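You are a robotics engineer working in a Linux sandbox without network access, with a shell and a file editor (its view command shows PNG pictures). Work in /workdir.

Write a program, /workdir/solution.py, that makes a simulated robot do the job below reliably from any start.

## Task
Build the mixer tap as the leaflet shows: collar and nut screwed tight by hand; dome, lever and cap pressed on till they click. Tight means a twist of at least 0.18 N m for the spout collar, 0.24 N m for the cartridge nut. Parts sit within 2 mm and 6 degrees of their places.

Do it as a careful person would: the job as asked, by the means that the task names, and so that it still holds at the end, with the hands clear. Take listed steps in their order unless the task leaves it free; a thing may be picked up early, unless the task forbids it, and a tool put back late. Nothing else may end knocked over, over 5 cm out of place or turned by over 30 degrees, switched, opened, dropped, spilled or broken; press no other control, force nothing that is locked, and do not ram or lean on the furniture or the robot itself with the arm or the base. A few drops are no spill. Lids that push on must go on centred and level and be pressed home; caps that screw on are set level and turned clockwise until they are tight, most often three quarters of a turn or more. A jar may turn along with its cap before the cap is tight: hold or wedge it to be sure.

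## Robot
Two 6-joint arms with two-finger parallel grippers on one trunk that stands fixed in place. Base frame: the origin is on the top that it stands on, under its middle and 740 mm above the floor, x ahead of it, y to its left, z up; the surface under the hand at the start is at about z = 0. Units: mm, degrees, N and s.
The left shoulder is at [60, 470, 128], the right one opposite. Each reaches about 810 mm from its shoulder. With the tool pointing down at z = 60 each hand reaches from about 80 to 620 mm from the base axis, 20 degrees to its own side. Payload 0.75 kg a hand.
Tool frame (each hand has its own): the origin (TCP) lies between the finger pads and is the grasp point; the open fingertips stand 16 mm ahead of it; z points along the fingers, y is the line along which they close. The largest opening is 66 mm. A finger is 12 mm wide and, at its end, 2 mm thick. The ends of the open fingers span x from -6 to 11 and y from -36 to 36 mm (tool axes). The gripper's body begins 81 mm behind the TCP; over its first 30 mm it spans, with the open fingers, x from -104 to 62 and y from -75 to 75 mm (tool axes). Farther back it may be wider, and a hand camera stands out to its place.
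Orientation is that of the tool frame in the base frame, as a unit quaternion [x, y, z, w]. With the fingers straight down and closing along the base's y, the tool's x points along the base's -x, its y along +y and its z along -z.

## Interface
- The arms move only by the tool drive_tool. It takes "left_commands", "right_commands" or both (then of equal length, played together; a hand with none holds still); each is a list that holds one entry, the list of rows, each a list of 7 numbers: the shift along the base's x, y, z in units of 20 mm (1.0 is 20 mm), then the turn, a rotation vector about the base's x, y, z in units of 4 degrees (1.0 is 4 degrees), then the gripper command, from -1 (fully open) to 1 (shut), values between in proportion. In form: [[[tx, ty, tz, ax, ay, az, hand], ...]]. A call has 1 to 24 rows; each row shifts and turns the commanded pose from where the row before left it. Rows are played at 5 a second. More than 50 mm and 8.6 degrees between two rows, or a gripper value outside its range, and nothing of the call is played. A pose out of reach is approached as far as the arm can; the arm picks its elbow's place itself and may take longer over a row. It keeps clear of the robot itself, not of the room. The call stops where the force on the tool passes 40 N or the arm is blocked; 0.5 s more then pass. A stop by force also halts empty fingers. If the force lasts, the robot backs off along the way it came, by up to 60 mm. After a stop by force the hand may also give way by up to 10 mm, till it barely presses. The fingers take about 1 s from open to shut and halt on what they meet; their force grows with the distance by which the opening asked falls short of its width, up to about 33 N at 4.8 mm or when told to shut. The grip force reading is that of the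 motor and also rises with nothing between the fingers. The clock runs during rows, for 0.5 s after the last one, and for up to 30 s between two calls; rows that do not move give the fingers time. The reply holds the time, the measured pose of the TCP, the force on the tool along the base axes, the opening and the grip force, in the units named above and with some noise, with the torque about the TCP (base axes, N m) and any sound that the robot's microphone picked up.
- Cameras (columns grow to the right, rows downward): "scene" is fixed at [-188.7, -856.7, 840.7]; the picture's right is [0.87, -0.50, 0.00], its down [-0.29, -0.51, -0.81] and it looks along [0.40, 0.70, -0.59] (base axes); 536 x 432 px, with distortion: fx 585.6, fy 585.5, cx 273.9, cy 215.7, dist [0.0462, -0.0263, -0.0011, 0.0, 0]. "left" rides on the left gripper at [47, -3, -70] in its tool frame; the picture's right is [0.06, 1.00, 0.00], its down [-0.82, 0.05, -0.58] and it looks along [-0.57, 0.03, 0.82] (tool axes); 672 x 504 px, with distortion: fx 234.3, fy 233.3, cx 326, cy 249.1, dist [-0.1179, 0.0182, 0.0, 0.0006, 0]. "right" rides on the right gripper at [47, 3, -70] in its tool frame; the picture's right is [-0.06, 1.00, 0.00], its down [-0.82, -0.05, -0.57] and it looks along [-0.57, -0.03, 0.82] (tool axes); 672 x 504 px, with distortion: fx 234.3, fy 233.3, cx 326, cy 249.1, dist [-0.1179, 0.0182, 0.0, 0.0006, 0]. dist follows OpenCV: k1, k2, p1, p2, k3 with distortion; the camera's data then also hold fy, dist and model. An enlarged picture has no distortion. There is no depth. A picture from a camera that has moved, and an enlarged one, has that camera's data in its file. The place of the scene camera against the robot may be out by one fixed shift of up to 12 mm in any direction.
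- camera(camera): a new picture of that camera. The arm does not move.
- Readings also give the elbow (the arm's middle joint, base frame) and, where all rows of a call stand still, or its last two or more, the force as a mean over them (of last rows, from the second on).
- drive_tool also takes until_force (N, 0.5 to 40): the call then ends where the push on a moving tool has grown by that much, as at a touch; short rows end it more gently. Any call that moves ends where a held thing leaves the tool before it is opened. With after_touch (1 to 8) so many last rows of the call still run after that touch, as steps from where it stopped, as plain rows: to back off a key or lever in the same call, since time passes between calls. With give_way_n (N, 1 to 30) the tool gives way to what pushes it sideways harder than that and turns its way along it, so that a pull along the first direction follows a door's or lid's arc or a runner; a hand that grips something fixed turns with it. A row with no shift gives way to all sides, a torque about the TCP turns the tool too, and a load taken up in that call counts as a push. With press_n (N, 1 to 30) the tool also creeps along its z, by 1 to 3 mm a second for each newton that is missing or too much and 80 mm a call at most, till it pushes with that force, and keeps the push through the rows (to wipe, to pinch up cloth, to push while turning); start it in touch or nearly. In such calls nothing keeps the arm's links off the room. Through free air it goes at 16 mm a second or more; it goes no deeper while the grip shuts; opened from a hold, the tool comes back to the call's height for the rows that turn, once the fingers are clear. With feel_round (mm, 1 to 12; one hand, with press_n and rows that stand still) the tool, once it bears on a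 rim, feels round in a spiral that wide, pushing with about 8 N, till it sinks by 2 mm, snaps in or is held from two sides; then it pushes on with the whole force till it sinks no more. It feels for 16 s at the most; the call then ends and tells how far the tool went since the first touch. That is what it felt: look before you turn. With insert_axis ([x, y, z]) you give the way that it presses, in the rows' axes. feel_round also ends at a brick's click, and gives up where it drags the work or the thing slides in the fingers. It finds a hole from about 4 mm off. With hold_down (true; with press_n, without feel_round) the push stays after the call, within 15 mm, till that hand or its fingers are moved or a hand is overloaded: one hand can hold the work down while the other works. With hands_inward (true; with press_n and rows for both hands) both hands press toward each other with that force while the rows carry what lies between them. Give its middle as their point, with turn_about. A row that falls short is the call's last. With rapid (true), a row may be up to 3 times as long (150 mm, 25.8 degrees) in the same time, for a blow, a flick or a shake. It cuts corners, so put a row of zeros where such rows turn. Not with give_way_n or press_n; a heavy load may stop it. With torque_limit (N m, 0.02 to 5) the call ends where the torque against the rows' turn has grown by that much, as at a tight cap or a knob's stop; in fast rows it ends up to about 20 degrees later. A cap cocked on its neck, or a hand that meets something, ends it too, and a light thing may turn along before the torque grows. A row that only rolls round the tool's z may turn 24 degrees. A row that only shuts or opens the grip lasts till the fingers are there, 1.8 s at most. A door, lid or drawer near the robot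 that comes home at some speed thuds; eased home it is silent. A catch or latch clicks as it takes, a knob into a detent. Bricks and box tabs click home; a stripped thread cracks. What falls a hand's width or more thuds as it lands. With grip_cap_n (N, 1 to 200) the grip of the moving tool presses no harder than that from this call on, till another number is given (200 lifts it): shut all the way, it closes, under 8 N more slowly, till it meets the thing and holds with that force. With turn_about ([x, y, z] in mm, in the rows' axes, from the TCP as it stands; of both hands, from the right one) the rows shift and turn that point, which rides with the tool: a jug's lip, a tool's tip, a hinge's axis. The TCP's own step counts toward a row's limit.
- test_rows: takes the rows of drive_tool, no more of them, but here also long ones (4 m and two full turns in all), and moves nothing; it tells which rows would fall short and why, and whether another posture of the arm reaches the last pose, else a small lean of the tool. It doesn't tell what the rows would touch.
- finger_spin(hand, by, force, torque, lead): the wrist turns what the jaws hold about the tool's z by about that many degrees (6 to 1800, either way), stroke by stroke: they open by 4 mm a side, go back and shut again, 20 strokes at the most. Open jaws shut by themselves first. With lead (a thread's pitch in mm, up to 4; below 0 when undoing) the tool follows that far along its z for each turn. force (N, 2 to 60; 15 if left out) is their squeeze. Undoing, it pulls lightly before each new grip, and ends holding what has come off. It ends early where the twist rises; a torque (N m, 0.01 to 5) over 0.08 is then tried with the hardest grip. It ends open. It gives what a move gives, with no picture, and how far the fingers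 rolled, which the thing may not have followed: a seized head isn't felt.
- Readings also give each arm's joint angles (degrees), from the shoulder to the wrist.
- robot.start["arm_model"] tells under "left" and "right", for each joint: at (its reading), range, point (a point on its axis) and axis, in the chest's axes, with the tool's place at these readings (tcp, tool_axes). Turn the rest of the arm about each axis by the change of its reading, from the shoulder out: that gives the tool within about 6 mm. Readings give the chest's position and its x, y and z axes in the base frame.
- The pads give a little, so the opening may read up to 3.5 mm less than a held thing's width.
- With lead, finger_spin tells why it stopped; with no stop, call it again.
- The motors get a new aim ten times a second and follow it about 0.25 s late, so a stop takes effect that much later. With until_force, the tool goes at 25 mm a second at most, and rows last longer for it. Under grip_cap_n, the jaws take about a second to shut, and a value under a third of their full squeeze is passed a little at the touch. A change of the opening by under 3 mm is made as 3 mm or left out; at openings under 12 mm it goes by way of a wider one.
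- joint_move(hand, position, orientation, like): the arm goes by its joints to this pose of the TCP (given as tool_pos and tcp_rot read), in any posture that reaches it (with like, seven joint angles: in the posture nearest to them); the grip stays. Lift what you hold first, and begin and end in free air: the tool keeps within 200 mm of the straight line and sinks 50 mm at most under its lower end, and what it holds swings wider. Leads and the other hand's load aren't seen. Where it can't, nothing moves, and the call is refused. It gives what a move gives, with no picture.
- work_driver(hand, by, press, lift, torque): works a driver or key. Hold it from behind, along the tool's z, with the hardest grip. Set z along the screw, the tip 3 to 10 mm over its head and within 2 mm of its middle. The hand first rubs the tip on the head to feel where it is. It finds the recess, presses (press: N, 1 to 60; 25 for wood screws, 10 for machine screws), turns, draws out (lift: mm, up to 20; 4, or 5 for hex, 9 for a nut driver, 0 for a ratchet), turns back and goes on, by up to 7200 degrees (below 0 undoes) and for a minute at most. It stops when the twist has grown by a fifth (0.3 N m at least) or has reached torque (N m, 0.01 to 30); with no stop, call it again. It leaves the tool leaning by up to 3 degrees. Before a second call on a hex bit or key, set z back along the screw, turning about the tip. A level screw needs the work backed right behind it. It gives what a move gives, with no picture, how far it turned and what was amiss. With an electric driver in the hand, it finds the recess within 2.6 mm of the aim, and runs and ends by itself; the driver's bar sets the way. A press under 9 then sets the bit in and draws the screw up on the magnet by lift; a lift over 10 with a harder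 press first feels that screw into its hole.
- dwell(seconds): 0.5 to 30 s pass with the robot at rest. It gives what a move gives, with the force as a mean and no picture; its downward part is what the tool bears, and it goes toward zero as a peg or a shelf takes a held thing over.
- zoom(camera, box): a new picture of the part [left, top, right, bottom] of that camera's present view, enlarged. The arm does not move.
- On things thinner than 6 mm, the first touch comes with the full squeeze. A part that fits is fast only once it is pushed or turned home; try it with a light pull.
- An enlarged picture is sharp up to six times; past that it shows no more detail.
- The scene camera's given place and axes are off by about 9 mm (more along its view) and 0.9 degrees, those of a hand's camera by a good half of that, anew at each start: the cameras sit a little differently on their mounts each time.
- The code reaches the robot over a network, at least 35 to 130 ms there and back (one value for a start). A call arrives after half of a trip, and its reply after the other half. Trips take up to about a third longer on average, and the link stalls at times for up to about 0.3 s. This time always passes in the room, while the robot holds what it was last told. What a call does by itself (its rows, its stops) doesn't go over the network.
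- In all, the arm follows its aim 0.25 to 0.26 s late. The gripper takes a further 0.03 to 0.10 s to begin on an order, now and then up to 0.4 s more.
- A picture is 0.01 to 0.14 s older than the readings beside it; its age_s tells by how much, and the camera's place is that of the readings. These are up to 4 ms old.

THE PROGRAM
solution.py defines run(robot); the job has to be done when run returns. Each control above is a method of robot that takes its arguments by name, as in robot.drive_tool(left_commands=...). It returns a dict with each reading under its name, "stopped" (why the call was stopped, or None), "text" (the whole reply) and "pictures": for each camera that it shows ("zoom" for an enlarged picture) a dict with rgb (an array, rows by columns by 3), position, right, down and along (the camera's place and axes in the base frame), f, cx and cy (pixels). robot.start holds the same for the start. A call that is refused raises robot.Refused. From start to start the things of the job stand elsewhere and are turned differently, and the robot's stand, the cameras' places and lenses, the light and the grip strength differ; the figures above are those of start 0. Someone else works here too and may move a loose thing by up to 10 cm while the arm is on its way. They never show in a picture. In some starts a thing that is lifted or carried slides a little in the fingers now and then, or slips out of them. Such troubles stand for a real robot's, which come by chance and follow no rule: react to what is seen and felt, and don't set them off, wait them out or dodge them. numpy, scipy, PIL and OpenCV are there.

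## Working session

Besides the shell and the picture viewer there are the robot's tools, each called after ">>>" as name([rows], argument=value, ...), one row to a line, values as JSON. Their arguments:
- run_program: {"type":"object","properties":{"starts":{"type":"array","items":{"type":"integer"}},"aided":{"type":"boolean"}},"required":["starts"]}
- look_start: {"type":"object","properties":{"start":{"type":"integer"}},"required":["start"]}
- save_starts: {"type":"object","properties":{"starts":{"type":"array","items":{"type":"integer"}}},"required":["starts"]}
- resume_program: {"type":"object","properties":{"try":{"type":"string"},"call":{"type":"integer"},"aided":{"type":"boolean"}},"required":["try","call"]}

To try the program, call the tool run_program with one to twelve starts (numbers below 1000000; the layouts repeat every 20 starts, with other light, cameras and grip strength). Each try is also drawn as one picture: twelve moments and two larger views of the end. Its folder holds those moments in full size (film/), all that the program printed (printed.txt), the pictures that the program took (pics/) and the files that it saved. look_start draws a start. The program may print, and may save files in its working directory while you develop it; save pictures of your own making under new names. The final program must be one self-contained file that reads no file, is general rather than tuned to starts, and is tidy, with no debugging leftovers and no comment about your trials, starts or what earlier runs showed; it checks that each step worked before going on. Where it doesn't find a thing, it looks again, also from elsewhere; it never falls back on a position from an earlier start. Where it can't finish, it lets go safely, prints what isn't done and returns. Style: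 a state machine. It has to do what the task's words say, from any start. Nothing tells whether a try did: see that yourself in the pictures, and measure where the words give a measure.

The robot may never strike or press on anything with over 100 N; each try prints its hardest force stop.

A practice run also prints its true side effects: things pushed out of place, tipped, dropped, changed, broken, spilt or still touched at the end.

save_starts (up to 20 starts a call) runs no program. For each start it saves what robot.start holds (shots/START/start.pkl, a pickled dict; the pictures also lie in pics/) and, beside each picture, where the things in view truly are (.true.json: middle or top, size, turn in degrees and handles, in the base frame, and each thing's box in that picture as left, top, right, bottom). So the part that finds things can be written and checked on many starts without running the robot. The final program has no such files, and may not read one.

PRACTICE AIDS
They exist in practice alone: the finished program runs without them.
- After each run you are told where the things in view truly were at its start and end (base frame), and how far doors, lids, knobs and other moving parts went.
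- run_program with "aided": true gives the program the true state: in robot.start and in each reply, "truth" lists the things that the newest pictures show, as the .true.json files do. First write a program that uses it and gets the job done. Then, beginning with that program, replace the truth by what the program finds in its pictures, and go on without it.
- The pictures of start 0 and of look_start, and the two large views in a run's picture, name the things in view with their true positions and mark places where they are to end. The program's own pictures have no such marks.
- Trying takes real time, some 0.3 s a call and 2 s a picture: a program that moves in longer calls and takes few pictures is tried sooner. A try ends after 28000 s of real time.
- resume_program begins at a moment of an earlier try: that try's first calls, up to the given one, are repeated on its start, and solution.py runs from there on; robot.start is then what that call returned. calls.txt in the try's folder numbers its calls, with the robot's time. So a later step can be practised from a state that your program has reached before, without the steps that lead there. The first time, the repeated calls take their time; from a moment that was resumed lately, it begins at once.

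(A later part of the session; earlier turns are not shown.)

```bash
cd /workdir && cat src/h_parts.py src/j_handle.py src/f_survey.py src/z_dev.py
```

```text
# ---------------------------------------------------------------- the parts

def tube(inner, outer, bottom, top, chamfer):
    return [(inner + chamfer, bottom), (outer, bottom), (outer, top - chamfer), (outer - chamfer, top),
            (inner + chamfer, top), (inner, top - chamfer), (inner, bottom + chamfer)]


COLUMN = Shape([(0, 116), (0, 50), (29, 50), (29, 54), (26, 54), (26, 90), (22, 90), (22, 161.8), (20.8, 163),
                (19.2, 163), (18, 161.8), (18, 116)])
RING = Shape(tube(22.4, 26, 0, 5, 0.8))
SPOUT = Shape(tube(22.4, 26, 0, 48, 1.0),
              [rod(10.6, [-26, 0, 21.1], [-154, 0, 67]), drum(13.5, 46, 79.5).placed(pose(-159.7 * X)),
               drum(10.5, 79.5, 83.5).placed(pose(-159.7 * X))])
COLLAR = Shape(tube(22.4, 26.1, 0, 14, 0.9))
CARTRIDGE = Shape([(0, 4.7), (17.5, 4.7), (17.5, 39), (12, 39), (12, 63.4), (0, 63.4)],
                  [box([-4.3, -4.3, 63.4], [4.3, 4.3, 87])])
NUT = Shape([(12.4, 0), (17.4, 0), (17.4, 11.3), (20.6, 11.3), (20.6, 21.2), (19.8, 22), (13.4, 22), (12.4, 21)])
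DOME = Shape([(23.3, 0), (26, 0), (26, 12), (25.7, 14.1), (24.9, 16), (23.7, 17.7), (22, 18.9), (20.1, 19.7), (18, 20),
              (13.6, 20), (13.6, 17.4), (23.3, 17.4)])
LEVER = Shape([(0, 0), (19, 0), (19, 24.5), (17, 26.5), (4.8, 26.5), (3.8, 25.5), (3.8, 20), (0, 20)],
              [Solid(pose([-58.4, 0, 29], rot(12 * Y)), [44, 7.9, 3], False)])
CAP = Shape([(0, 0), (9.5, 0), (9.5, 7.9), (8, 9.4), (0, 9.4)])
NEST = Shape([(18.5, 4), (19, 4), (19, 12), (18.5, 12)], skip=[(19, 4), (19, 12)])


class Part:
    """A part, with what the leaflet says of it and where it is believed to be.

    heights are those of its own origin on the tap's axis: clear of the tap, where it meets the
    close fit, where the hand leaves it, and when it is home. grip is the height on it where
    the pads go, turn its angle when home (None if that is free), lift the way up off its holder,
    and stand the height of that holder.
    """

    def __init__(self, name, shape, heights, grip, width, turn=None, lift=20.0, stand=0.0, tint="grey",
                 twist=None, tip_gap=None):
        self.name, self.shape, self.grip, self.width = name, shape, grip, width
        self.clear, self.entry, self.rest, self.seat = heights
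        self.turn, self.lift, self.stand, self.tint = turn, lift, stand, tint
        self.twist, self.tip_gap = twist, tip_gap
        self.T, self.mounted, self.done = None, False, False

    @property
    def has_bar(self):
        return self.shape in (SPOUT, LEVER)

    @property
    def opening(self):
        """How far the jaws open to pass round it."""
        return min(OPEN, self.width + 16)

    def solids(self, T=None):
        return [solid.placed(self.T if T is None else T) for solid in self.shape.solids]

    def at(self, height, turn=None):
        """Its pose on the tap's axis."""
        return pose(height * Z, rot(((self.turn or 0.0) if turn is None else turn) * Z))


def leaflet_parts():
    """The parts in the leaflet's order; twist is the torque asked of a thread, tip_gap the opening to press with."""
    return [Part("lower slide ring", RING, (163, 163, 98, 90), 2.5, 52, stand=12),
            Part("spout", SPOUT, (163, 163, 95, 95), 42, 52, turn=0, lift=62),
            Part("upper slide ring", RING, (163, 163, 151, 143), 2.5, 52, stand=12),
            Part("collar", COLLAR, (163, 163, 152.7, 148.5), 9.5, 52, twist=0.18),
            Part("cartridge", CARTRIDGE, (163, 159, 118, 113.5), 60, 24, turn=-90, stand=5, tint="blue"),
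            Part("nut", NUT, (200.5, 177, 157, 153), 19, 41, tint="brass", twist=0.24),
            Part("dome", DOME, (200.5, 175, 164.5, 163), 9.5, 52, tip_gap=29),
            Part("lever", LEVER, (200.5, 200.5, 185, 183.5), 14, 38, turn=0, lift=35, tip_gap=12),
            Part("cap", CAP, (214.5, 214.5, 211.7, 210), 6.5, 19, stand=12, tip_gap=4)]


# ---------------------------------------------------------------- choosing grasps and viewpoints

SETTING_LEANS = range(15, 56, 5)
ANY_LEANS = range(-135, 136, 10)


def hand_yaw(T):
    return wrap(heading(T[:3, 1]) - 90)


def grasp_pose(T, height, yaw, lean):
    """The tool's pose that holds a part's round wall at a height, with the fingers leaning from its axis."""
    R = upright_to(T[:3, 2]) @ hand_axes(yaw, lean)
    return pose(carry(T, height * Z) - R @ PAD, R)


def approach_height(part, T, tool):
    """How far above a grasp the fingers are clear of the part's body."""
    return carry(T, part.shape.hull)[:, 2].max() - carry(tool, PAD)[2] + 18


def strain(arm, T):
    """How awkward a pose of the tool is; infinite if the arm can't take it."""
    q = arm.posture(T)
    if q is None:
        return np.inf
    stretch = arm.chain.stretch(arm.chain.tool(q))
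    return size([q[3] / 60, max(0, 50 - q[4]) / 20, max(0, q[4] - 95) / 20, q[5] / 90, max(0, stretch - 540) / 30]) ** 2


def crowding(T, opening, solids, least):
    """The cost of the hand's being near things; infinite if it is nearer than least."""
    room = clearance(carry(T, hand_points(opening)), solids)
    return (max(0, least + 5 - room) / 4) ** 2 if room > least else np.inf


def grasps(rig, part, T, leans):
    """The ways to take a part that lies at T, as cost, arm and tool's pose, the cheapest first."""
    around = rig.obstacles([part.name, "board", "table"])
    ground, own = rig.solids["board"] + rig.solids["table"], part.solids(T)
    rises = [rise for rise in (0, 1.7, 3.4, 5.1) if part.grip + rise < part.shape.high + 3]
    found = []
    for lean in leans:
        for yaw in heading(T[:3, 2]) + np.arange(0, 360, 15):
            tool = grasp_pose(T, part.grip, yaw, lean)
            points = carry(tool, hand_points(part.opening))
            rise = next((rise for rise in rises if clearance(points + rise * Z, ground) > 1.5), None)
            if rise is None or tool[2, 2] > -0.5:
                continue
            tool = raised(tool, rise)
            above = approach_height(part, T, tool)
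            cost = (between(tool[:3, 2], -Z) / 35) ** 2 + (between(tool[:3, 1], Z) - 90) ** 2 / 400 + rise / 4
            cost += max(crowding(raised(tool, share * above), part.opening, around + own, 1) for share in (0, 0.5, 1))
            for arm in rig.arms if cost < np.inf else ():
                if strain(arm, raised(tool, max(above, part.lift) + 15)) < np.inf:
                    found.append((cost + strain(arm, tool), arm, tool))
    return sorted((one for one in found if one[0] < np.inf), key=lambda one: one[0])


def setting_turn(arm, part, held):
    """The cost and the best angle for setting on the tap a part that is held so in the tool."""
    rig = arm.rig
    solids = (rig.solids["slab"] + rig.solids["leaflet"] + [drum(min(18, part.width / 2 - 6), SLAB_TOP, COLUMN_TOP)]
              + [solid for other in rig.parts if other.mounted for solid in other.solids()[1:]])
    inward = bearing(arm, np.zeros(3)) - hand_yaw(inverse(held))
    turns = [] if part.has_bar else list(inward + np.arange(-45, 46, 15))
    options = []
    for turn in turns + [part.turn] * (part.turn is not None):
        tools = [part.at(height, turn) @ inverse(held) for height in (part.clear + 22, part.seat)]
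        cost = sum(strain(arm, tool) + crowding(tool, part.width, solids, 0.5) for tool in tools) / 2
        amiss = 0 if part.turn is None else abs(wrap(turn - part.turn))
        options.append((cost + (amiss > 1) + amiss / 120, turn))
    return min(options)


def plan_grasp(rig, part, T):
    """The arm and the tool's pose to take a part with, so that it can go straight on the tap; else None."""
    least, best = np.inf, None
    for cost, arm, tool in grasps(rig, part, T, SETTING_LEANS):
        if cost < least:
            held = inverse(tool) @ T
            cost += setting_turn(arm, part, held)[0]
            if cost < least:
                cost += min(4, max(setting_turn(arm, part, turned(held, sag * Y, PAD))[0] for sag in (-6, 6)) / 3)
            if cost < least:
                least, best = cost, (arm, tool)
    return best


def resting_places(rig, arm, part, T):
    """Free places on the board for a part that lay at T, in which it lies handily for this arm."""
    axis, solids, places = T[:3, 2], rig.obstacles([part.name, "board", "table"]), []
    R, lying = T[:3, :3] if part.shape.extras else np.eye(3), tilt(T) > 45
    if lying:
        R = rot((90 - tilt(T)) * unit(np.cross(Z, axis))) @ T[:3, :3]
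    for spot in level_grid(-120, 80, -320, 320, BOARD_TOP, 40).reshape(-1, 3):
        handy = bearing(arm, spot) + 180 - heading(axis) if lying else -heading(R[:, 0])
        for rank, off in enumerate((70, -70, 45, -45, 95, -95) if lying else (0, 25, -25, 50, -50)):
            place = pose(spot, rot((handy + off) * Z) @ R)
            place = raised(place, BOARD_TOP - carry(place, part.shape.skin)[:, 2].min())
            points = carry(place, part.shape.skin)
            room = min(clearance(points, solids), 25 + (BOARD_HALF - np.abs(points[:, :2])).min())
            if room > 20:
                places.append((rank / 6 + abs(size(spot - arm.shoulder) - 420) / 80 + 60 / room, place))
    return [place for _, place in sorted(places, key=lambda one: one[0])]


def reached_places(arm, part, held, places):
    """Those of these places at which the arm can set down a part that it holds so."""
    solids = arm.rig.obstacles([part.name])
    for place in places:
        tool = place @ inverse(held)
        if (crowding(tool, part.opening, solids, 1) + crowding(raised(tool, 30), part.opening, solids, 14) < np.inf
                and strain(arm, tool) + strain(arm, raised(tool, 40)) < 8):
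            yield place


def plan_shift(rig, part):
    """The arm and the tool's pose to take a part with, so that it can be laid down more handily; else None."""
    places = {arm: resting_places(rig, arm, part, part.T)[:120] for arm in rig.arms}
    for _, arm, tool in grasps(rig, part, part.T, ANY_LEANS)[:25]:
        if next(reached_places(arm, part, inverse(tool) @ part.T, places[arm]), None) is not None:
            return arm, tool
    return None


def viewpoint(arm, target, distance, lean=20, yaw=0):
    """A posture from which this hand's camera has the target in clear view; None if there is none."""
    solids, options = arm.rig.obstacles() + arm.other.solids(), []
    for leaning in (10, 20, 30, 40, 50):
        for aside in (0, -30, 30, -60, 60):
            for farther in (0, 50, 100):
                T = arm.facing(target, distance + farther, bearing(arm, target) + aside, leaning)
                q = arm.posture(T)
                if q is not None and clearance(arm.outline(q), solids) > 20:
                    hidden = not unhidden((T @ arm.mount)[:3, 3], target, [s for s in solids if s.distance(target) > 8])
                    options.append((strain(arm, T) / 3 + abs(leaning - lean) / 15 + abs(aside - yaw) / 30
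                                    + farther / 40 + 5 * hidden, q))
                    break
    return next((q for _, q in sorted(options, key=lambda option: option[0])[:6] if arm.route(q) is not None), None)


# ---------------------------------------------------------------- looking closely at a part

GOOD_FIT = 0.42


def close_views(arm, part, T, margin):
    """An enlarged picture of a part's body, and a whole one if it has a bar."""
    corners = margin * np.vstack([np.eye(3), -np.eye(3)])
    frame = (carry(T, part.shape.turned.skin)[::3, None] + corners).reshape(-1, 3)
    return [arm.close_up(frame)] + ([arm.picture()] if part.has_bar else [])


def refit(part, views, T, screens=()):
    """The fit of a part that should be very near T."""
    shape = part.shape if part.has_bar else part.shape.turned
    return Fit(shape, views, T, (1.5, 1.5, 1.5, 3, 3, 2 if part.has_bar else 0.01), screens)


def fit_anew(part, views, T, screens=()):
    """The fit of a part that is only roughly at T."""
    fit = pinpoint(part.shape, views[:1], T, screens)
    if part.has_bar:
        return Fit(part.shape, views, swung(part.shape, fit.T, views[1:])[1], (0.7, 0.7, 0.7, 1.5, 1.5, 3), screens)
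    return fit


def find_near(arm, part, T, screens):
    """The fit of a part that should be at T, from new pictures; it is sought more widely if it isn't."""
    views = close_views(arm, part, T, 12)
    fit = refit(part, views, T, screens)
    say('   refit', part.name, round(fit.score, 2), fit.count, gap(fit.T, T))
    if fit.score < GOOD_FIT + 0.05:
        fit = max(fit, fit_anew(part, views, T, screens), key=lambda one: one.score)
        say('   anew', round(fit.score, 2), fit.count, gap(fit.T, T))
    if part.shape is CARTRIDGE:
        fit.T = keyed(fit.T, views[0])
    return fit


# ---------------------------------------------------------------- finding the tap and calibrating on it

SURVEY = [(0, 30, 0, 330), (45, 40, 25, 300), (-35, 45, -20, 290),
          (-45, 10, 30, 260), (10, 5, -35, 290), (55, 12, -10, 250)]    # yaw, lean, roll, distance


def bearing(arm, place):
    return heading(place - arm.shoulder)


def rest_posture(arm):
    """Up near the shoulder, out of the other arm's way."""
    yaw = 0.55 * bearing(arm, np.zeros(3))
    return arm.posture(pose(arm.shoulder * [1, 1, 0] + 270 * along(yaw) + 250 * Z, hand_axes(yaw, 10)))


def is_parked(arm):
    return np.abs(rest_posture(arm) - arm.q).max() < 8


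def park(arm):
    if not is_parked(arm):
        arm.travel(rest_posture(arm), rest=0)


def survey_views(arm, target):
    """Pictures of a place from well above it, with the wrist turned this way and that."""
    views, inward = [], -np.sign(bearing(arm, target))
    for yaw, lean, roll, distance in SURVEY:
        for ease in range(0, 30, 5):
            T = arm.facing(target, distance, bearing(arm, target) + inward * yaw * (1 - ease / 60), lean + ease, roll)
            q = arm.posture(raised(T, max(0, 215 - T[2, 3])))
            if q is not None and arm.route(q) is not None:
                arm.travel(q, rest=5)
                views.append(arm.picture())
                break
    return views


def survey(rig):
    """Finds the tap, and learns where each hand and its camera truly are."""
    rig.solids["unseen"] = [box([-200, -450, 0], [200, 450, 110]), box([-120, -150, 0], [120, 150, 175]),
                            box([210, -450, 0], [600, 450, 290])]
    views = []
    for arm in rig.arms:
        arm.take_command()
    for target in ([0, 0, SLAB_TOP], [-60, 110, SLAB_TOP], [-60, -110, SLAB_TOP]):
        for arm in rig.arms:
            park(arm.other)
            views += survey_views(arm, np.array(target))
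        if calibrate_on_slab(rig, views):
            del rig.solids["unseen"]
            rig.solids["board"] = [box([*-BOARD_HALF, 0], [*BOARD_HALF, BOARD_TOP])]
            rig.solids["slab"] = [box([*-SLAB_HALF, 0], [*SLAB_HALF, SLAB_TOP])]
            rig.solids["column"] = [drum(26, SLAB_TOP, 90), drum(22.5, 90, COLUMN_TOP)]
            return
    raise Setback("the tap body was not found")


def calibrate_on_slab(rig, views):
    for arm in rig.arms:
        own = [view for view in views if view.arm is arm]
        lit = blur(np.sort([view.grey for view in own], 0)[-2], 1) > 75 if len(own) > 1 else False
        for view in own:
            view.T = arm.tool_at(view.q) @ arm.mount
            view.free = cv2.erode(np.uint8(lit), np.ones((7, 7)), borderValue=0)
    if not rig.slab.learn(views):
        return False
    for arm in rig.arms:
        for _ in range(2):
            own = [view for view in views if view.arm is arm]
            arm.sightings = [(view.q, view.T) for view in own if rig.slab.locate(view, 24) is not None]
            if len(arm.sightings) < 2 or arm.calibrate() > 0.5:
                return False
            for view in own:
                view.T = arm.tool_at(view.q) @ arm.mount
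                view.free = clear_of_fingers(view, arm.tool_at(view.q), OPEN, 1.0)
        tones = np.vstack([view.read(view.tones, pixels)[view.shows(pixels)]
                           for view in own for pixels in [view.pixels(rig.slab.grid[8:-8:4, 8:-8:4])]])
        arm.white = float(np.median(tones[:, 0] - tones[:, 2]))
    return all(len(arm.sightings) >= 5 for arm in rig.arms)


def follow_tap(rig, view):
    """Moves the frame along with the tap, if this picture shows enough of the slab."""
    believed, top = view.T, COLUMN_TOP * Z
    if rig.slab.locate(view, 24) is None:
        return False
    error = view.T @ inverse(believed)
    change = pose((carry(error, top) - top) * [1, 1, 0], rot(heading(error[:3, 0]) * Z))
    say('   tap moved', change[:2, 3], round(heading(error[:3, 0]), 2), 'tilt', rotvec(error[:3, :3])[:2], 'dz', round((carry(error, top) - top)[2], 2))
    rig.tap_moved(change)
    view.T = change @ believed
    return True


# ================================================================ development only
import pickle, time, traceback, os, collections
np.set_printoptions(precision=2, suppress=True, linewidth=170)
LOG = open('log.txt', 'w')
def say(*a):
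    print(*a, file=LOG, flush=True)
class Rec:
    def __init__(s, robot):
        s._r = robot; s.start = robot.start; s.Refused = robot.Refused; s.log = [('start', {}, s._lite(robot.start))]; s.n0 = 0
    def _lite(s, r):
        r = dict(r); r['pictures'] = {k: {a: b for a, b in p.items() if a != 'rgb'} for k, p in r.get('pictures', {}).items()}; return r
    def __getattr__(s, n):
        def f(**kw):
            r = getattr(s._r, n)(**kw); s.log.append((n, kw, s._lite(r)))
            t = [l for l in r['text'].split('\n') if l and not l.startswith(('left', 'right', 'chest', 'time_s', 'taken', 'truth'))]
            if t and n not in ('camera', 'zoom'): say('   #', s.n0 + len(s.log) - 1, n, ' | '.join(t)[:300])
            return r
        return f
VIEWS = {}
_old_view = Arm._view
def _new_view(self, picture):
    v = _old_view(self, picture); VIEWS[len(self.rig.robot.log) - 1] = dict(T=v.T, q=v.q, hand=self.hand, tool=v.T @ inverse(self.mount), opening=float(self.reads('opening')), held=self.held, white=self.white); return v
Arm._view = _new_view
NAMES = {'lower slide ring': 'slide ring', 'upper slide ring': 'slide ring', 'spout': 'tap spout', 'collar': 'spout collar', 'cartridge': 'tap cartridge', 'nut': 'cartridge nut', 'dome': 'dome cover', 'lever': 'tap lever', 'cap': 'lever cap'}
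def truth(rig, name):
    for n, kw, r in rig.robot.log[::-1]:
        t = [t for t in r.get('truth') or [] if t['name'] == name]
        if t: return t
def say_part(job, T):
    rig, p = job.rig, job.part; ts, b = truth(rig, NAMES[p.name]), truth(rig, 'tap body'); x = ''
    if ts and b:
        R = rot((b[0]['yaw'] + 90) * Z); c = carry(T, p.shape.middle - {'cap': 2.7, 'cartridge': 2.35}.get(p.name, 0) * Z); f = lambda t: R.T @ (np.array(t['centre']) - [*b[0]['centre'][:2], 0]) - c
        t = min(ts, key=lambda t: size(f(t))); x = f"truth d {f(t).round(1)} tilt {t['tilt']} yaw {wrap(t['yaw'] - b[0]['yaw'] - 90 * (p.name == 'cartridge'))}"
    say('   part', T[:3, 3], 'tilt', round(tilt(T), 1), 'yaw', round(heading(T[:3, 0]), 1), x, 'open', job.arm.reads('opening'))
def lag(arm):
    return arm.chain.joints(arm.aim, arm.q) - arm.q
T0 = time.time(); RESUME = None; STOP = lambda job, state: False
def say_state(job, state):
    rig = job.rig; n = rig.robot.n0 + len(rig.robot.log) - 1
    say('STATE', state.__name__, job.part.name, job.arm.hand, 'call', n, 't', rig.reading['time_s'], 'real', round(time.time() - T0))
    if state.__name__ not in ('choose', 'fasten', 'survey'): checkpoint(job, state, n)
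    if STOP(job, state): raise KeyboardInterrupt
def checkpoint(job, state, n):
    rig = job.rig
    if not os.path.exists('ck_start.pkl'): pickle.dump((rig.start, rig.slab.image, rig.slab.known), open('ck_start.pkl', 'wb'))
    CK[n, state.__name__] = pickle.dumps(dict(solids={k: [(s.T, s.half, s.is_round) for s in v] for k, v in rig.solids.items()}, snaps=rig.snaps,
             arms=[{k: v for k, v in a.__dict__.items() if k not in ('rig', 'chain')} for a in rig.arms],
             parts=[{k: v for k, v in p.__dict__.items() if k in ('T', 'mounted', 'done')} for p in rig.parts], reading=rig.robot._lite(rig.reading),
             job={k: v for k, v in job.__dict__.items() if k not in ('rig', 'arm', 'part', 'ruled_out')}, arm=rig.arms.index(job.arm), part=rig.parts.index(job.part)))
    pickle.dump(CK, open('ck.pkl', 'wb'))
CK = {}
def restore(robot, run, n, name=None):
    cks = pickle.load(open(f'/workdir/runs/{run}/ck.pkl', 'rb')); key = [k for k in cks if k[0] == n and name in (None, k[1])][0]; d = pickle.loads(cks[key])
    now = robot.start; robot.start, *slab = pickle.load(open(f'/workdir/runs/{run}/ck_start.pkl', 'rb')); job = Job(robot); rig = job.rig; robot.n0 = n
    rig.reading = now if 'left_tool_pos' in now else d['reading']; rig.snaps = d['snaps']
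    rig.slab.image, rig.slab.known = slab; rig.solids = {k: [Solid(*s) for s in v] for k, v in d['solids'].items()}
    for a, s in zip(rig.arms, d['arms']): a.__dict__.update(s)
    for p, s in zip(rig.parts, d['parts']): p.__dict__.update(s)
    job.__dict__.update(d['job']); job.arm, job.part = rig.arms[d['arm']], rig.parts[d['part']]
    return job, getattr(job, key[1])
def main(job, state): job.run(state)
def run(robot):
    robot = Rec(robot)
    if RESUME: job, state = restore(robot, *RESUME)
    else: job = Job(robot); state = job.survey
    try: main(job, state)
    except KeyboardInterrupt: pass
    except Exception: print(traceback.format_exc()[-400:]); say(traceback.format_exc())
    finally:
        pickle.dump(robot.log, open('log.pkl', 'wb')); pickle.dump(dict(views=VIEWS), open('state.pkl', 'wb')); say('real', round(time.time() - T0), 'cpu', round(time.process_time()))
```

```bash
cd /workdir && cat src/b_slab.py src/d_room.py
```

```text
# ---------------------------------------------------------------- the granite slab as a landmark

SLAB_TOP = 50.0
SLAB_HALF = np.array([75.0, 85.0])
DOTS = np.array([[-45.0, 50.0, SLAB_TOP], [-45.0, -50.0, SLAB_TOP]])
DOT_RADIUS = 8.0


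def dot_colours(rgb):
    """How red and how blue each pixel is."""
    r, g, b = np.moveaxis(rgb.astype(np.float32), -1, 0)
    total = r + g + b + 30
    return (r - 2 * g + b) / total, (b - r) / total


def find_dots(view, around, reach):
    """The pixels of the red and the blue dot, searched for round a place; None if not both show."""
    grid = level_grid(around[0] - reach, around[0] + reach, around[1] - reach, around[1] + reach, SLAB_TOP, 1.0)
    pixels = view.pixels(grid)
    colours = dot_colours(view.read(view.rgb, pixels))
    grey = view.read(view.grey, pixels)
    speckle = blur(np.abs(grey - blur(grey, 3)) / (blur(grey, 3) + 20), 10)
    found = []
    for colour in colours:
        score = blur(colour, 4) - blur(colour, 12)
        peaks = np.argwhere((score == cv2.dilate(score, np.ones((15, 15)))) & (score > 0.04))
        found.append([(score[tuple(p)], p) for p in peaks])
    pairs = [(min(a, b) * speckle[tuple((p + q) // 2)], p, q) for a, p in found[0] for b, q in found[1]
             if abs(size(p - q) - 100) < 16 and speckle[tuple((p + q) // 2)] > 0.04]
    if not pairs:
        return None
    middles = []
    for which, cell in enumerate(max(pairs, key=lambda pair: pair[0])[1:]):
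        middle = grid[tuple(cell)]
        for _ in range(2):
            patch = middle + level_grid(-13, 13, -13, 13, 0, 0.25)
            pixels = view.pixels(patch)
            if not view.shows(pixels[20:-20, 20:-20]).all():
                return None
            r, g, b = np.moveaxis(view.read(view.rgb.astype(np.float32), pixels), -1, 0)
            colour, radius = b - r if which else r - g, np.linalg.norm(patch - middle, axis=-1)
            inner, outer = np.median(colour[radius < 5]), np.median(colour[radius > 11])
            weight = np.clip(((colour - outer) / (inner - outer + 1e-6) - 0.3) / 0.4, 0, 1) * (radius < 12)
            if not 0.6 < weight.sum() / 16 / (np.pi * DOT_RADIUS ** 2) < 1.5:
                return None
            middle = (patch * weight[..., None]).sum((0, 1)) / weight.sum()
        middles.append(middle)
    return view.pixels(middles)


def fit_camera(view, points, pixels, prior):
    """Moves the view's camera till the points fall on their pixels; gives the misses in pixels."""
    step = descend(lambda x: (view.pixels(points, moved(view.T, x)) - pixels).ravel(),
                   np.repeat(prior, 3), (np.inf, 2.0, 1.0, 0.5, 0.3))
    view.T = moved(view.T, step)
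    return np.linalg.norm(pixels - view.pixels(points), axis=1)


class Slab:
    """A map of the slab's speckles, learned at the start, that tells where a camera truly is."""

    CELL = 0.75

    def __init__(self):
        self.grid = level_grid(-SLAB_HALF[0], SLAB_HALF[0], -SLAB_HALF[1], SLAB_HALF[1], SLAB_TOP, self.CELL)
        self.image = self.known = None

    @staticmethod
    def _speckles(view, grid):
        grey = view.read(view.grey, view.pixels(grid), cv2.INTER_CUBIC)
        grey = grey - blur(grey, 6)
        return grey / np.sqrt(blur(grey * grey, 6) + 9)

    def _open_to(self, view):
        """The cells that neither the fingers nor the column hide."""
        seen = view.shows(view.pixels(self.grid))
        for height in np.arange(SLAB_TOP, min(166, view.eye[2]), 6):
            share = (height - SLAB_TOP) / (view.eye[2] - SLAB_TOP)
            crossing = self.grid + share * (view.eye - self.grid)
            seen &= np.hypot(crossing[..., 0], crossing[..., 1]) > 32 - 6 * (height > 95)
        return seen

    def draw(self, views):
        images = np.array([self._speckles(view, self.grid) for view in views])
        weights = np.array([self._open_to(view) * (view.eye[2] - SLAB_TOP) ** 2
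                            / np.linalg.norm(self.grid - view.eye, axis=-1) ** 4 for view in views])
        self.known = weights.sum(0) > 0
        self.image = ((images * weights).sum(0) / (weights.sum(0) + 1e-15)).astype(np.float32)

    def _match(self, view, reach, step, least):
        """Points of the map and the pixels where the view shows them."""
        half, margin = 12, (reach + 0.01) * self.CELL
        grid = level_grid(-SLAB_HALF[0] - margin, SLAB_HALF[0] + margin,
                          -SLAB_HALF[1] - margin, SLAB_HALF[1] + margin, SLAB_TOP, self.CELL)
        image = self._speckles(view, grid)
        points, seen = [], []
        for i in range(half + 3, self.image.shape[0] - half - 3, step):
            for j in range(half + 3, self.image.shape[1] - half - 3, step):
                rows, columns = slice(i - half, i + half + 1), slice(j - half, j + half + 1)
                if not self.known[rows, columns].all():
                    continue
                window = image[i - half:i + half + 1 + 2 * reach, j - half:j + half + 1 + 2 * reach]
                score = cv2.matchTemplate(window, self.image[rows, columns], cv2.TM_CCOEFF_NORMED)
                peak = summit(score) if score.max() > least else None
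                if peak is not None:
                    points.append(self.grid[i, j])
                    seen.append(grid[i, j] + np.r_[peak, 0] * self.CELL)
        return np.reshape(points, (-1, 3)), np.reshape(seen, (-1, 3))

    def locate(self, view, reach=12):
        """Corrects the view's pose; gives the matched points and pixels, or None if too few show."""
        guess = view.T
        points, seen = self._match(view, reach, 16, 0.55)
        if len(points) >= 8:
            _, agree = cv2.estimateAffine2D(points[:, :2].copy(), seen[:, :2].copy(), ransacReprojThreshold=2.0)
            agree = np.zeros(len(points), bool) if agree is None else agree.ravel() > 0
            points, seen = points[agree], seen[agree]
        for _ in range(2):
            if len(points) >= 8:
                fit_camera(view, points, view.pixels(seen), (0.02, 0.06))
                points, seen = self._match(view, 3, 12, 0.65)
        if len(points) >= 25:
            pixels = view.pixels(seen)
            good = fit_camera(view, points, pixels, (0.005, 0.015)) < 0.5
            if good.sum() >= 25 and np.linalg.svd(points[good] - points[good].mean(0))[1][1] > 100:
                return points[good], pixels[good]
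        view.T = guess
        return None

    def learn(self, views):
        """Makes the map from views whose poses are rough, and finds their true poses with it."""
        dots = {view: find_dots(view, DOTS.mean(0), 150) for view in views}
        dots = {view: pixels for view, pixels in dots.items() if pixels is not None}
        for view, pixels in dots.items():
            fit_camera(view, DOTS, pixels, (0.02, 0.15))
        for first in sorted(dots, key=lambda view: -self._open_to(view).mean() * unit(view.eye - SLAB_TOP * Z)[2]):
            for _ in range(2):
                self.draw([first])
                matches = {view: self.locate(view, 24) for view in dots}
                matches = {view: match for view, match in matches.items() if match is not None}
                if len(matches) < 4 or first not in matches:
                    break
                self._adjust(first, matches, dots)
            else:
                self.draw(list(matches))
                return True
        return False

    @staticmethod
    def _adjust(first, matches, dots):
        """Fits all cameras at once; the map's points stay on the rays of the first one."""
        views = list(matches)
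        rays = {view: (matches[view][0] - first.eye) @ first.T[:3, :3] for view in views}

        def misses(view, x):
            T, anchor = moved(view.T, x[:6]), moved(first.T, x[6:])
            ray = rays[view] @ anchor[:3, :3].T
            points = anchor[:3, 3] + ray * ((SLAB_TOP - anchor[2, 3]) / ray[:, 2:])
            return np.r_[view.pixels(points, T) - matches[view][1], view.pixels(DOTS, T) - dots[view]].ravel()

        for soft in (np.inf, np.inf, 1.0, 0.4, 0.2, 0.2):
            blocks, values = [], []
            for k, view in enumerate(views):
                now, slopes = linearised(lambda x: misses(view, x), np.zeros(12))
                weight = 1 / np.sqrt(1 + (now / soft) ** 2)
                block = np.zeros((len(now), len(views), 6))
                block[:, k] += slopes[:, :6]
                block[:, views.index(first)] += slopes[:, 6:]
                blocks.append(block.reshape(len(now), -1) * weight[:, None])
                values.append(-now * weight)
            for view, step in zip(views, solve(np.vstack(blocks), np.concatenate(values), 0.003).reshape(-1, 6)):
                view.T = moved(view.T, step)


# ---------------------------------------------------------------- keeping clear of things

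OPEN = 66.0
BOARD_TOP = 12.0
BOARD_HALF = np.array([160.0, 400.0])
COLUMN_TOP = 163.0


class Solid:
    """A box or a cylinder along its own z."""

    def __init__(self, T, half, is_round):
        self.T, self.half, self.is_round = T, np.array(half, float), is_round

    def placed(self, T):
        return Solid(T @ self.T, self.half, self.is_round)

    def distance(self, points):
        p = np.abs((points - self.T[:3, 3]) @ self.T[:3, :3])
        if self.is_round:
            p = np.stack([np.hypot(p[..., 0], p[..., 1]), p[..., 2]], -1)
        p = p - self.half
        return np.linalg.norm(np.maximum(p, 0), axis=-1) + np.minimum(p.max(-1), 0)

    def lines(self, eye):
        """The ends of the edges: a box's twelve, or a cylinder's sides from an eye and chords of its top."""
        if self.is_round:
            seen = carry(inverse(self.T), eye)
            angle = np.degrees(np.arccos(min(1.0, self.half[0] / size(seen[:2]))))
            ends = [[self.half[0] * along(heading(seen) + side * angle) + end * self.half[1] * Z for end in (-1, 1)]
                    for side in (-1, 1)]
            ends += [[self.half[0] * along(a + b) + self.half[1] * Z for b in (0, 18)] for a in range(0, 360, 18)]
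        else:
            ends = [[np.roll([end, a, b], k) * self.half for end in (-1, 1)]
                    for k in range(3) for a in (-1, 1) for b in (-1, 1)]
        return carry(self.T, ends)

    def skin(self, step=12.0):
        """Points spread over the surface."""
        spans = [np.linspace(-h, h, int(2 * h / step) + 2) for h in self.half]
        if self.is_round:
            angles = np.linspace(0, 360, int(6.3 * self.half[0] / step) + 6, endpoint=False)
            points = [self.half[0] * along(a) + z * Z for a in angles for z in spans[1]]
        else:
            points = np.stack(np.meshgrid(*spans), -1).reshape(-1, 3)
            points = points[(np.abs(points) == self.half).any(1)]
        return carry(self.T, points)


def box(low, high):
    return Solid(pose(np.add(low, high) / 2), np.subtract(high, low) / 2, False)


def drum(radius, bottom, top):
    return Solid(pose((bottom + top) / 2 * Z), [radius, (top - bottom) / 2], True)


def upright_to(axis):
    """The least turn that takes z to this axis."""
    return rot(unit(np.cross(Z, axis) + 1e-9 * X) * between(Z, axis))


def rod(radius, a, b):
    run = np.subtract(b, a)
    return Solid(pose(np.add(a, b) / 2, upright_to(run)), [radius, size(run) / 2], True)


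def clearance(points, solids):
    return min((solid.distance(points).min() for solid in solids), default=np.inf)


def finger_section(z, opening):
    """A finger's span in x and y of the tool, at a depth z."""
    back = np.minimum(17.0 - z, 62.0)
    return (-1.5 - 0.39 * back, 8.5 + 0.35 * back,
            opening / 2 + 0.08 * back, opening / 2 + 3.0 + 0.40 * back)


HAND_BODY = [box([-30, -75, -125], [30, 75, -81]), box([35, -12, -95], [62, 12, -62]),
             box([-104, -28, -150], [-30, 28, -90]), box([-30, -35, -230], [30, 35, -125])]
BODY_POINTS = np.concatenate([solid.skin(22.0) for solid in HAND_BODY])


def hand_points(opening):
    points = []
    for z in (17, 9, 0, -10, -20, -32, -45, -62):
        x0, x1, y0, y1 = finger_section(z, opening)
        points += [[x, side * y, z] for x in (x0, (x0 + x1) / 2, x1) for y in (y0, y1) for side in (-1, 1)]
    return np.vstack([points, BODY_POINTS])


def clear_of_fingers(view, tool, opening, margin):
    """The mask of the pixels that the camera's own hand does not cover."""
    height, width = view.grey.shape
    pixels = np.stack(np.meshgrid(np.arange(1.5, width, 4), np.arange(1.5, height, 4)), -1)
    rays, eye = view.rays(pixels) @ tool[:3, :3], carry(inverse(tool), view.eye)
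    covered = rays[..., 2] < 0.16
    for z in np.arange(17.0 + margin, eye[2] + 4, -1.5):
        x, y = np.moveaxis(eye[:2] + rays[..., :2] * (z - eye[2]) / np.maximum(rays[..., 2:], 0.16), -1, 0)
        x0, x1, y0, y1 = finger_section(min(z, 17.0), opening)
        covered |= (x > x0 - margin) & (x < x1 + margin) & (np.abs(y) > y0 - margin) & (np.abs(y) < y1 + margin)
    free = cv2.resize((~covered).astype(np.uint8), (width, height), interpolation=cv2.INTER_NEAREST)
    return cv2.erode(free, np.ones((5, 5)), borderValue=0)
```

```bash
cd /workdir && grep "STATE" runs/030_start6/log.txt | head -50; grep -n "turned\|closed\|regrip\|tighten" runs/030_start6/log.txt | head -50
```

```text
STATE survey lower slide ring left call 0 t 0.0 real 0
STATE scan lower slide ring left call 32 t 82.5 real 232
STATE choose lower slide ring left call 53 t 143.9 real 572
STATE examine lower slide ring left call 53 t 143.9 real 572
STATE grasp lower slide ring left call 55 t 178.4 real 640
STATE bring lower slide ring left call 65 t 205.4 real 724
STATE insert lower slide ring left call 69 t 218.0 real 776
STATE fasten lower slide ring left call 83 t 240.0 real 874
STATE inspect lower slide ring left call 83 t 240.0 real 874
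STATE choose lower slide ring left call 86 t 244.2 real 887
STATE examine spout left call 86 t 244.2 real 887
STATE grasp spout left call 89 t 250.7 real 909
STATE bring spout left call 101 t 280.2 real 1015
STATE lay_down spout left call 101 t 280.2 real 1015
STATE examine spout left call 111 t 324.2 real 1184
STATE recover spout left call 114 t 330.5 real 1211
STATE scan spout left call 116 t 339.9 real 1227
STATE choose spout left call 137 t 384.7 real 1416
STATE examine spout left call 137 t 384.7 real 1416
STATE grasp spout left call 141 t 422.1 real 1503
STATE bring spout right call 156 t 462.1 real 1617
STATE insert spout right call 161 t 473.9 real 1666
STATE fasten spout right call 183 t 507.8 real 1836
STATE inspect spout right call 183 t 507.8 real 1836
STATE choose spout right call 187 t 511.1 real 1853
STATE examine upper slide ring right call 187 t 511.1 real 1853
STATE grasp upper slide ring left call 190 t 523.3 real 1880
STATE bring upper slide ring left call 200 t 550.7 real 1957
STATE insert upper slide ring left call 204 t 563.9 real 2006
STATE fasten upper slide ring left call 216 t 579.5 real 2073
STATE inspect upper slide ring left call 216 t 579.5 real 2073
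STATE choose upper slide ring left call 219 t 582.2 real 2087
STATE examine collar left call 219 t 582.2 real 2087
STATE grasp collar left call 221 t 588.6 real 2104
STATE bring collar left call 233 t 615.7 real 2175
STATE insert collar left call 238 t 631.8 real 2226
STATE fasten collar left call 251 t 648.6 real 2305
STATE screw collar left call 251 t 648.6 real 2305
STATE inspect collar right call 319 t 823.2 real 3138
STATE choose collar right call 322 t 825.7 real 3148
STATE examine cartridge right call 322 t 825.7 real 3148
STATE grasp cartridge right call 324 t 831.1 real 3160
STATE bring cartridge right call 335 t 860.0 real 3236
STATE insert cartridge right call 339 t 867.5 real 3263
STATE fasten cartridge right call 359 t 897.5 real 3409
STATE inspect cartridge right call 359 t 897.5 real 3409
STATE choose cartridge right call 363 t 901.9 real 3423
STATE examine nut right call 363 t 901.9 real 3423
STATE grasp nut right call 365 t 908.5 real 3437
STATE bring nut right call 376 t 932.2 real 3504
199:   regrip 58 [-0.28  1.28 -1.73] bias [-0.58  0.59 -1.21] home [ 0.31 -0.64]
200:   closed [  0.3  -1.3 164.8] [ 0.5 -0.5  4.3] 50.8
201:   turned -115.9 [ -2.07   0.3  164.43] F [-2.5 -4.8  0.1] M [0.17 0.07 0.11]
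203:   regrip 58 [ 0.41  0.93 -1.37] bias [-0.42  1.01 -2.17] home [ 0.13 -0.96]
204:   closed [ -0.36  -0.82 163.81] [-1.4 -1.4  2.1] 50.5
205:   turned -115.6 [ -1.28   0.04 163.22] F [-1.5 -4.8 -0.5] M [ 0.   -0.12  0.11]
207:   regrip 58 [-0.67 -0.19  1.19] bias [-0.81  1.06 -1.34] home [ 0.25 -0.71]
208:   closed [ -0.12   0.15 161.17] [-5.7 -5.5  0.7] 50.3
209:   turned -115.5 [ -0.52   0.46 160.81] F [-2.2 -3.6  0.2] M [-0.07 -0.03  0.08]
211:   regrip 58 [0.02 0.28 0.75] bias [-0.95  0.97 -0.81] home [ 0.04 -1.12]
212:   closed [ -0.2   -0.58 160.68] [-1.3 -1.1  2.4] 50.5
213:   turned -116.3 [ -1.03   0.1  160.49] F [-3.3 -6.9  0.1] M [ 0.31 -0.17  0.08]
215:   regrip 58 [ 0.5  -0.1   0.62] bias [-0.59  0.98 -0.38] home [ 0.05 -1.  ]
216:   closed [ -0.41   0.24 160.37] [-1.3 -1.9  2.8] 50.8
217:   turned -116.2 [ -0.4    0.14 160.17] F [-2.8 -5.1  0.6] M [ 0.36 -0.13  0.08]
219:   regrip 58 [-0.31  0.4  -0.18] bias [-0.85  1.12 -0.5 ] home [-0.02 -1.2 ]
220:   closed [ -0.08  -0.33 160.88] [-0.5 -0.9  4.7] 51.0
221:   turned -115.7 [ -0.97   0.15 160.7 ] F [-1.5 -3.4  0.7] M [ 0.17 -0.08  0.12]
223:   regrip 58 [-0.05  0.32  0.48] bias [-0.96  1.31 -0.17] home [-0.12 -1.25]
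224:   closed [ -0.11  -0.38 159.46] [-1.8 -2.4  1.8] 51.0
225:   turned -115.5 [ -0.81  -0.06 159.11] F [-1.7 -2.7  0.3] M [ 0.09 -0.09  0.09]
227:   regrip 58 [-1.28  0.09 -0.33] bias [-1.86  1.43 -0.39] home [-0.13 -1.17]
228:   closed [ -0.18   0.1  159.66] [-0.5 -1.3  5. ] 50.7
229:   turned -115.4 [ -0.56   0.37 159.37] F [-4.  -4.5 -0.1] M [0.12 0.04 0.08]
231:   regrip 58 [ 0.21  0.79 -0.4 ] bias [-1.75  1.73 -0.67] home [-0.18 -1.53]
232:   closed [ -0.25  -0.82 159.45] [-1.  -0.4  2.8] 50.4
233:   turned -114.9 [ -1.18   0.17 159.17] F [-2.2 -4.1 -0.5] M [-0.11  0.11  0.11]
235:   regrip 58 [ 0.44 -0.57  0.09] bias [-1.68  1.37 -0.61] home [-0.52 -1.48]
236:   closed [ -0.77   0.5  158.53] [-1.  -1.4  3.9] 50.3
238:   turned -34.3 [ -0.64   0.47 158.67] F [-0.3  1.3 -5. ] M [-0.09 -0.36 -0.38]
239:   tighten 1 -0.1 F [ 1.6  2.1 -4.3] M [0.16 0.46 0.24] J6 2.35
240:   tighten 2 -1.5 F [2.1 3.1 1. ] M [-0.09  0.49  0.35] J6 3.06
241:   tighten 3 -3.8 F [3.8 3.8 1.8] M [-0.07  0.51  0.34] J6 2.49
326:   regrip 58 [ -1.64  -0.64 -13.02] bias [-1.03 -0.26 -9.11] home [ 0.22 -0.99]
327:   regrip 58 [-1.93 -0.11  8.38] bias [-1.03 -0.26 -9.11] home [ 0.22 -0.99]
328:   regrip 58 [0.05 1.38 4.73] bias [-1.03 -0.26 -9.11] home [ 0.22 -0.99]
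329:   closed [ -0.39   1.37 185.6 ] [3.2 3.4 4. ] 10.3
336:   regrip 58 [ -1.56   0.11 -12.99] bias [-0.94 -0.36 -9.1 ] home [ 0.53 -1.13]
337:   regrip 58 [-1.92 -0.1   2.69] bias [-0.94 -0.36 -9.1 ] home [ 0.53 -1.13]
338:   regrip 58 [-1.61  0.41  3.43] bias [-0.94 -0.36 -9.1 ] home [ 0.53 -1.13]
339:   closed [ -0.17   0.25 172.73] [4.3 3.6 0.7] 40.3
340:   turned -114.6 [  0.73   1.37 184.37] F [-2.1 -3.6 -2.1] M [0.03 0.02 0.  ]
342:   regrip 58 [-0.55 -0.91 -3.85] bias [ -1.56  -0.87 -11.79] home [ 0.21 -0.94]
343:   regrip 58 [-0.44 -0.77  0.85] bias [ -1.56  -0.87 -11.79] home [ 0.21 -0.94]
344:   closed [ -0.17   0.11 174.77] [0.6 0.4 4.2] 40.3
345:   turned -114.7 [  0.81   1.65 186.44] F [-2.7 -6.4 -3.2] M [ 0.08 -0.03  0.04]
347:   regrip 58 [ 0.55 -0.41 -1.48] bias [ -1.35  -1.37 -12.83] home [-0.04 -1.25]
348:   closed [ -0.97   1.3  176.39] [-2.4 -1.8  0.6] 40.1
349:   turned -114.6 [  1.16  -0.61 176.89] F [-2.9 -7.2 -9.4] M [0.03 0.09 0.04]
351:   regrip 58 [-0.18 -0.66  1.29] bias [ -1.48  -1.22 -11.92] home [-0.04 -0.38]
```

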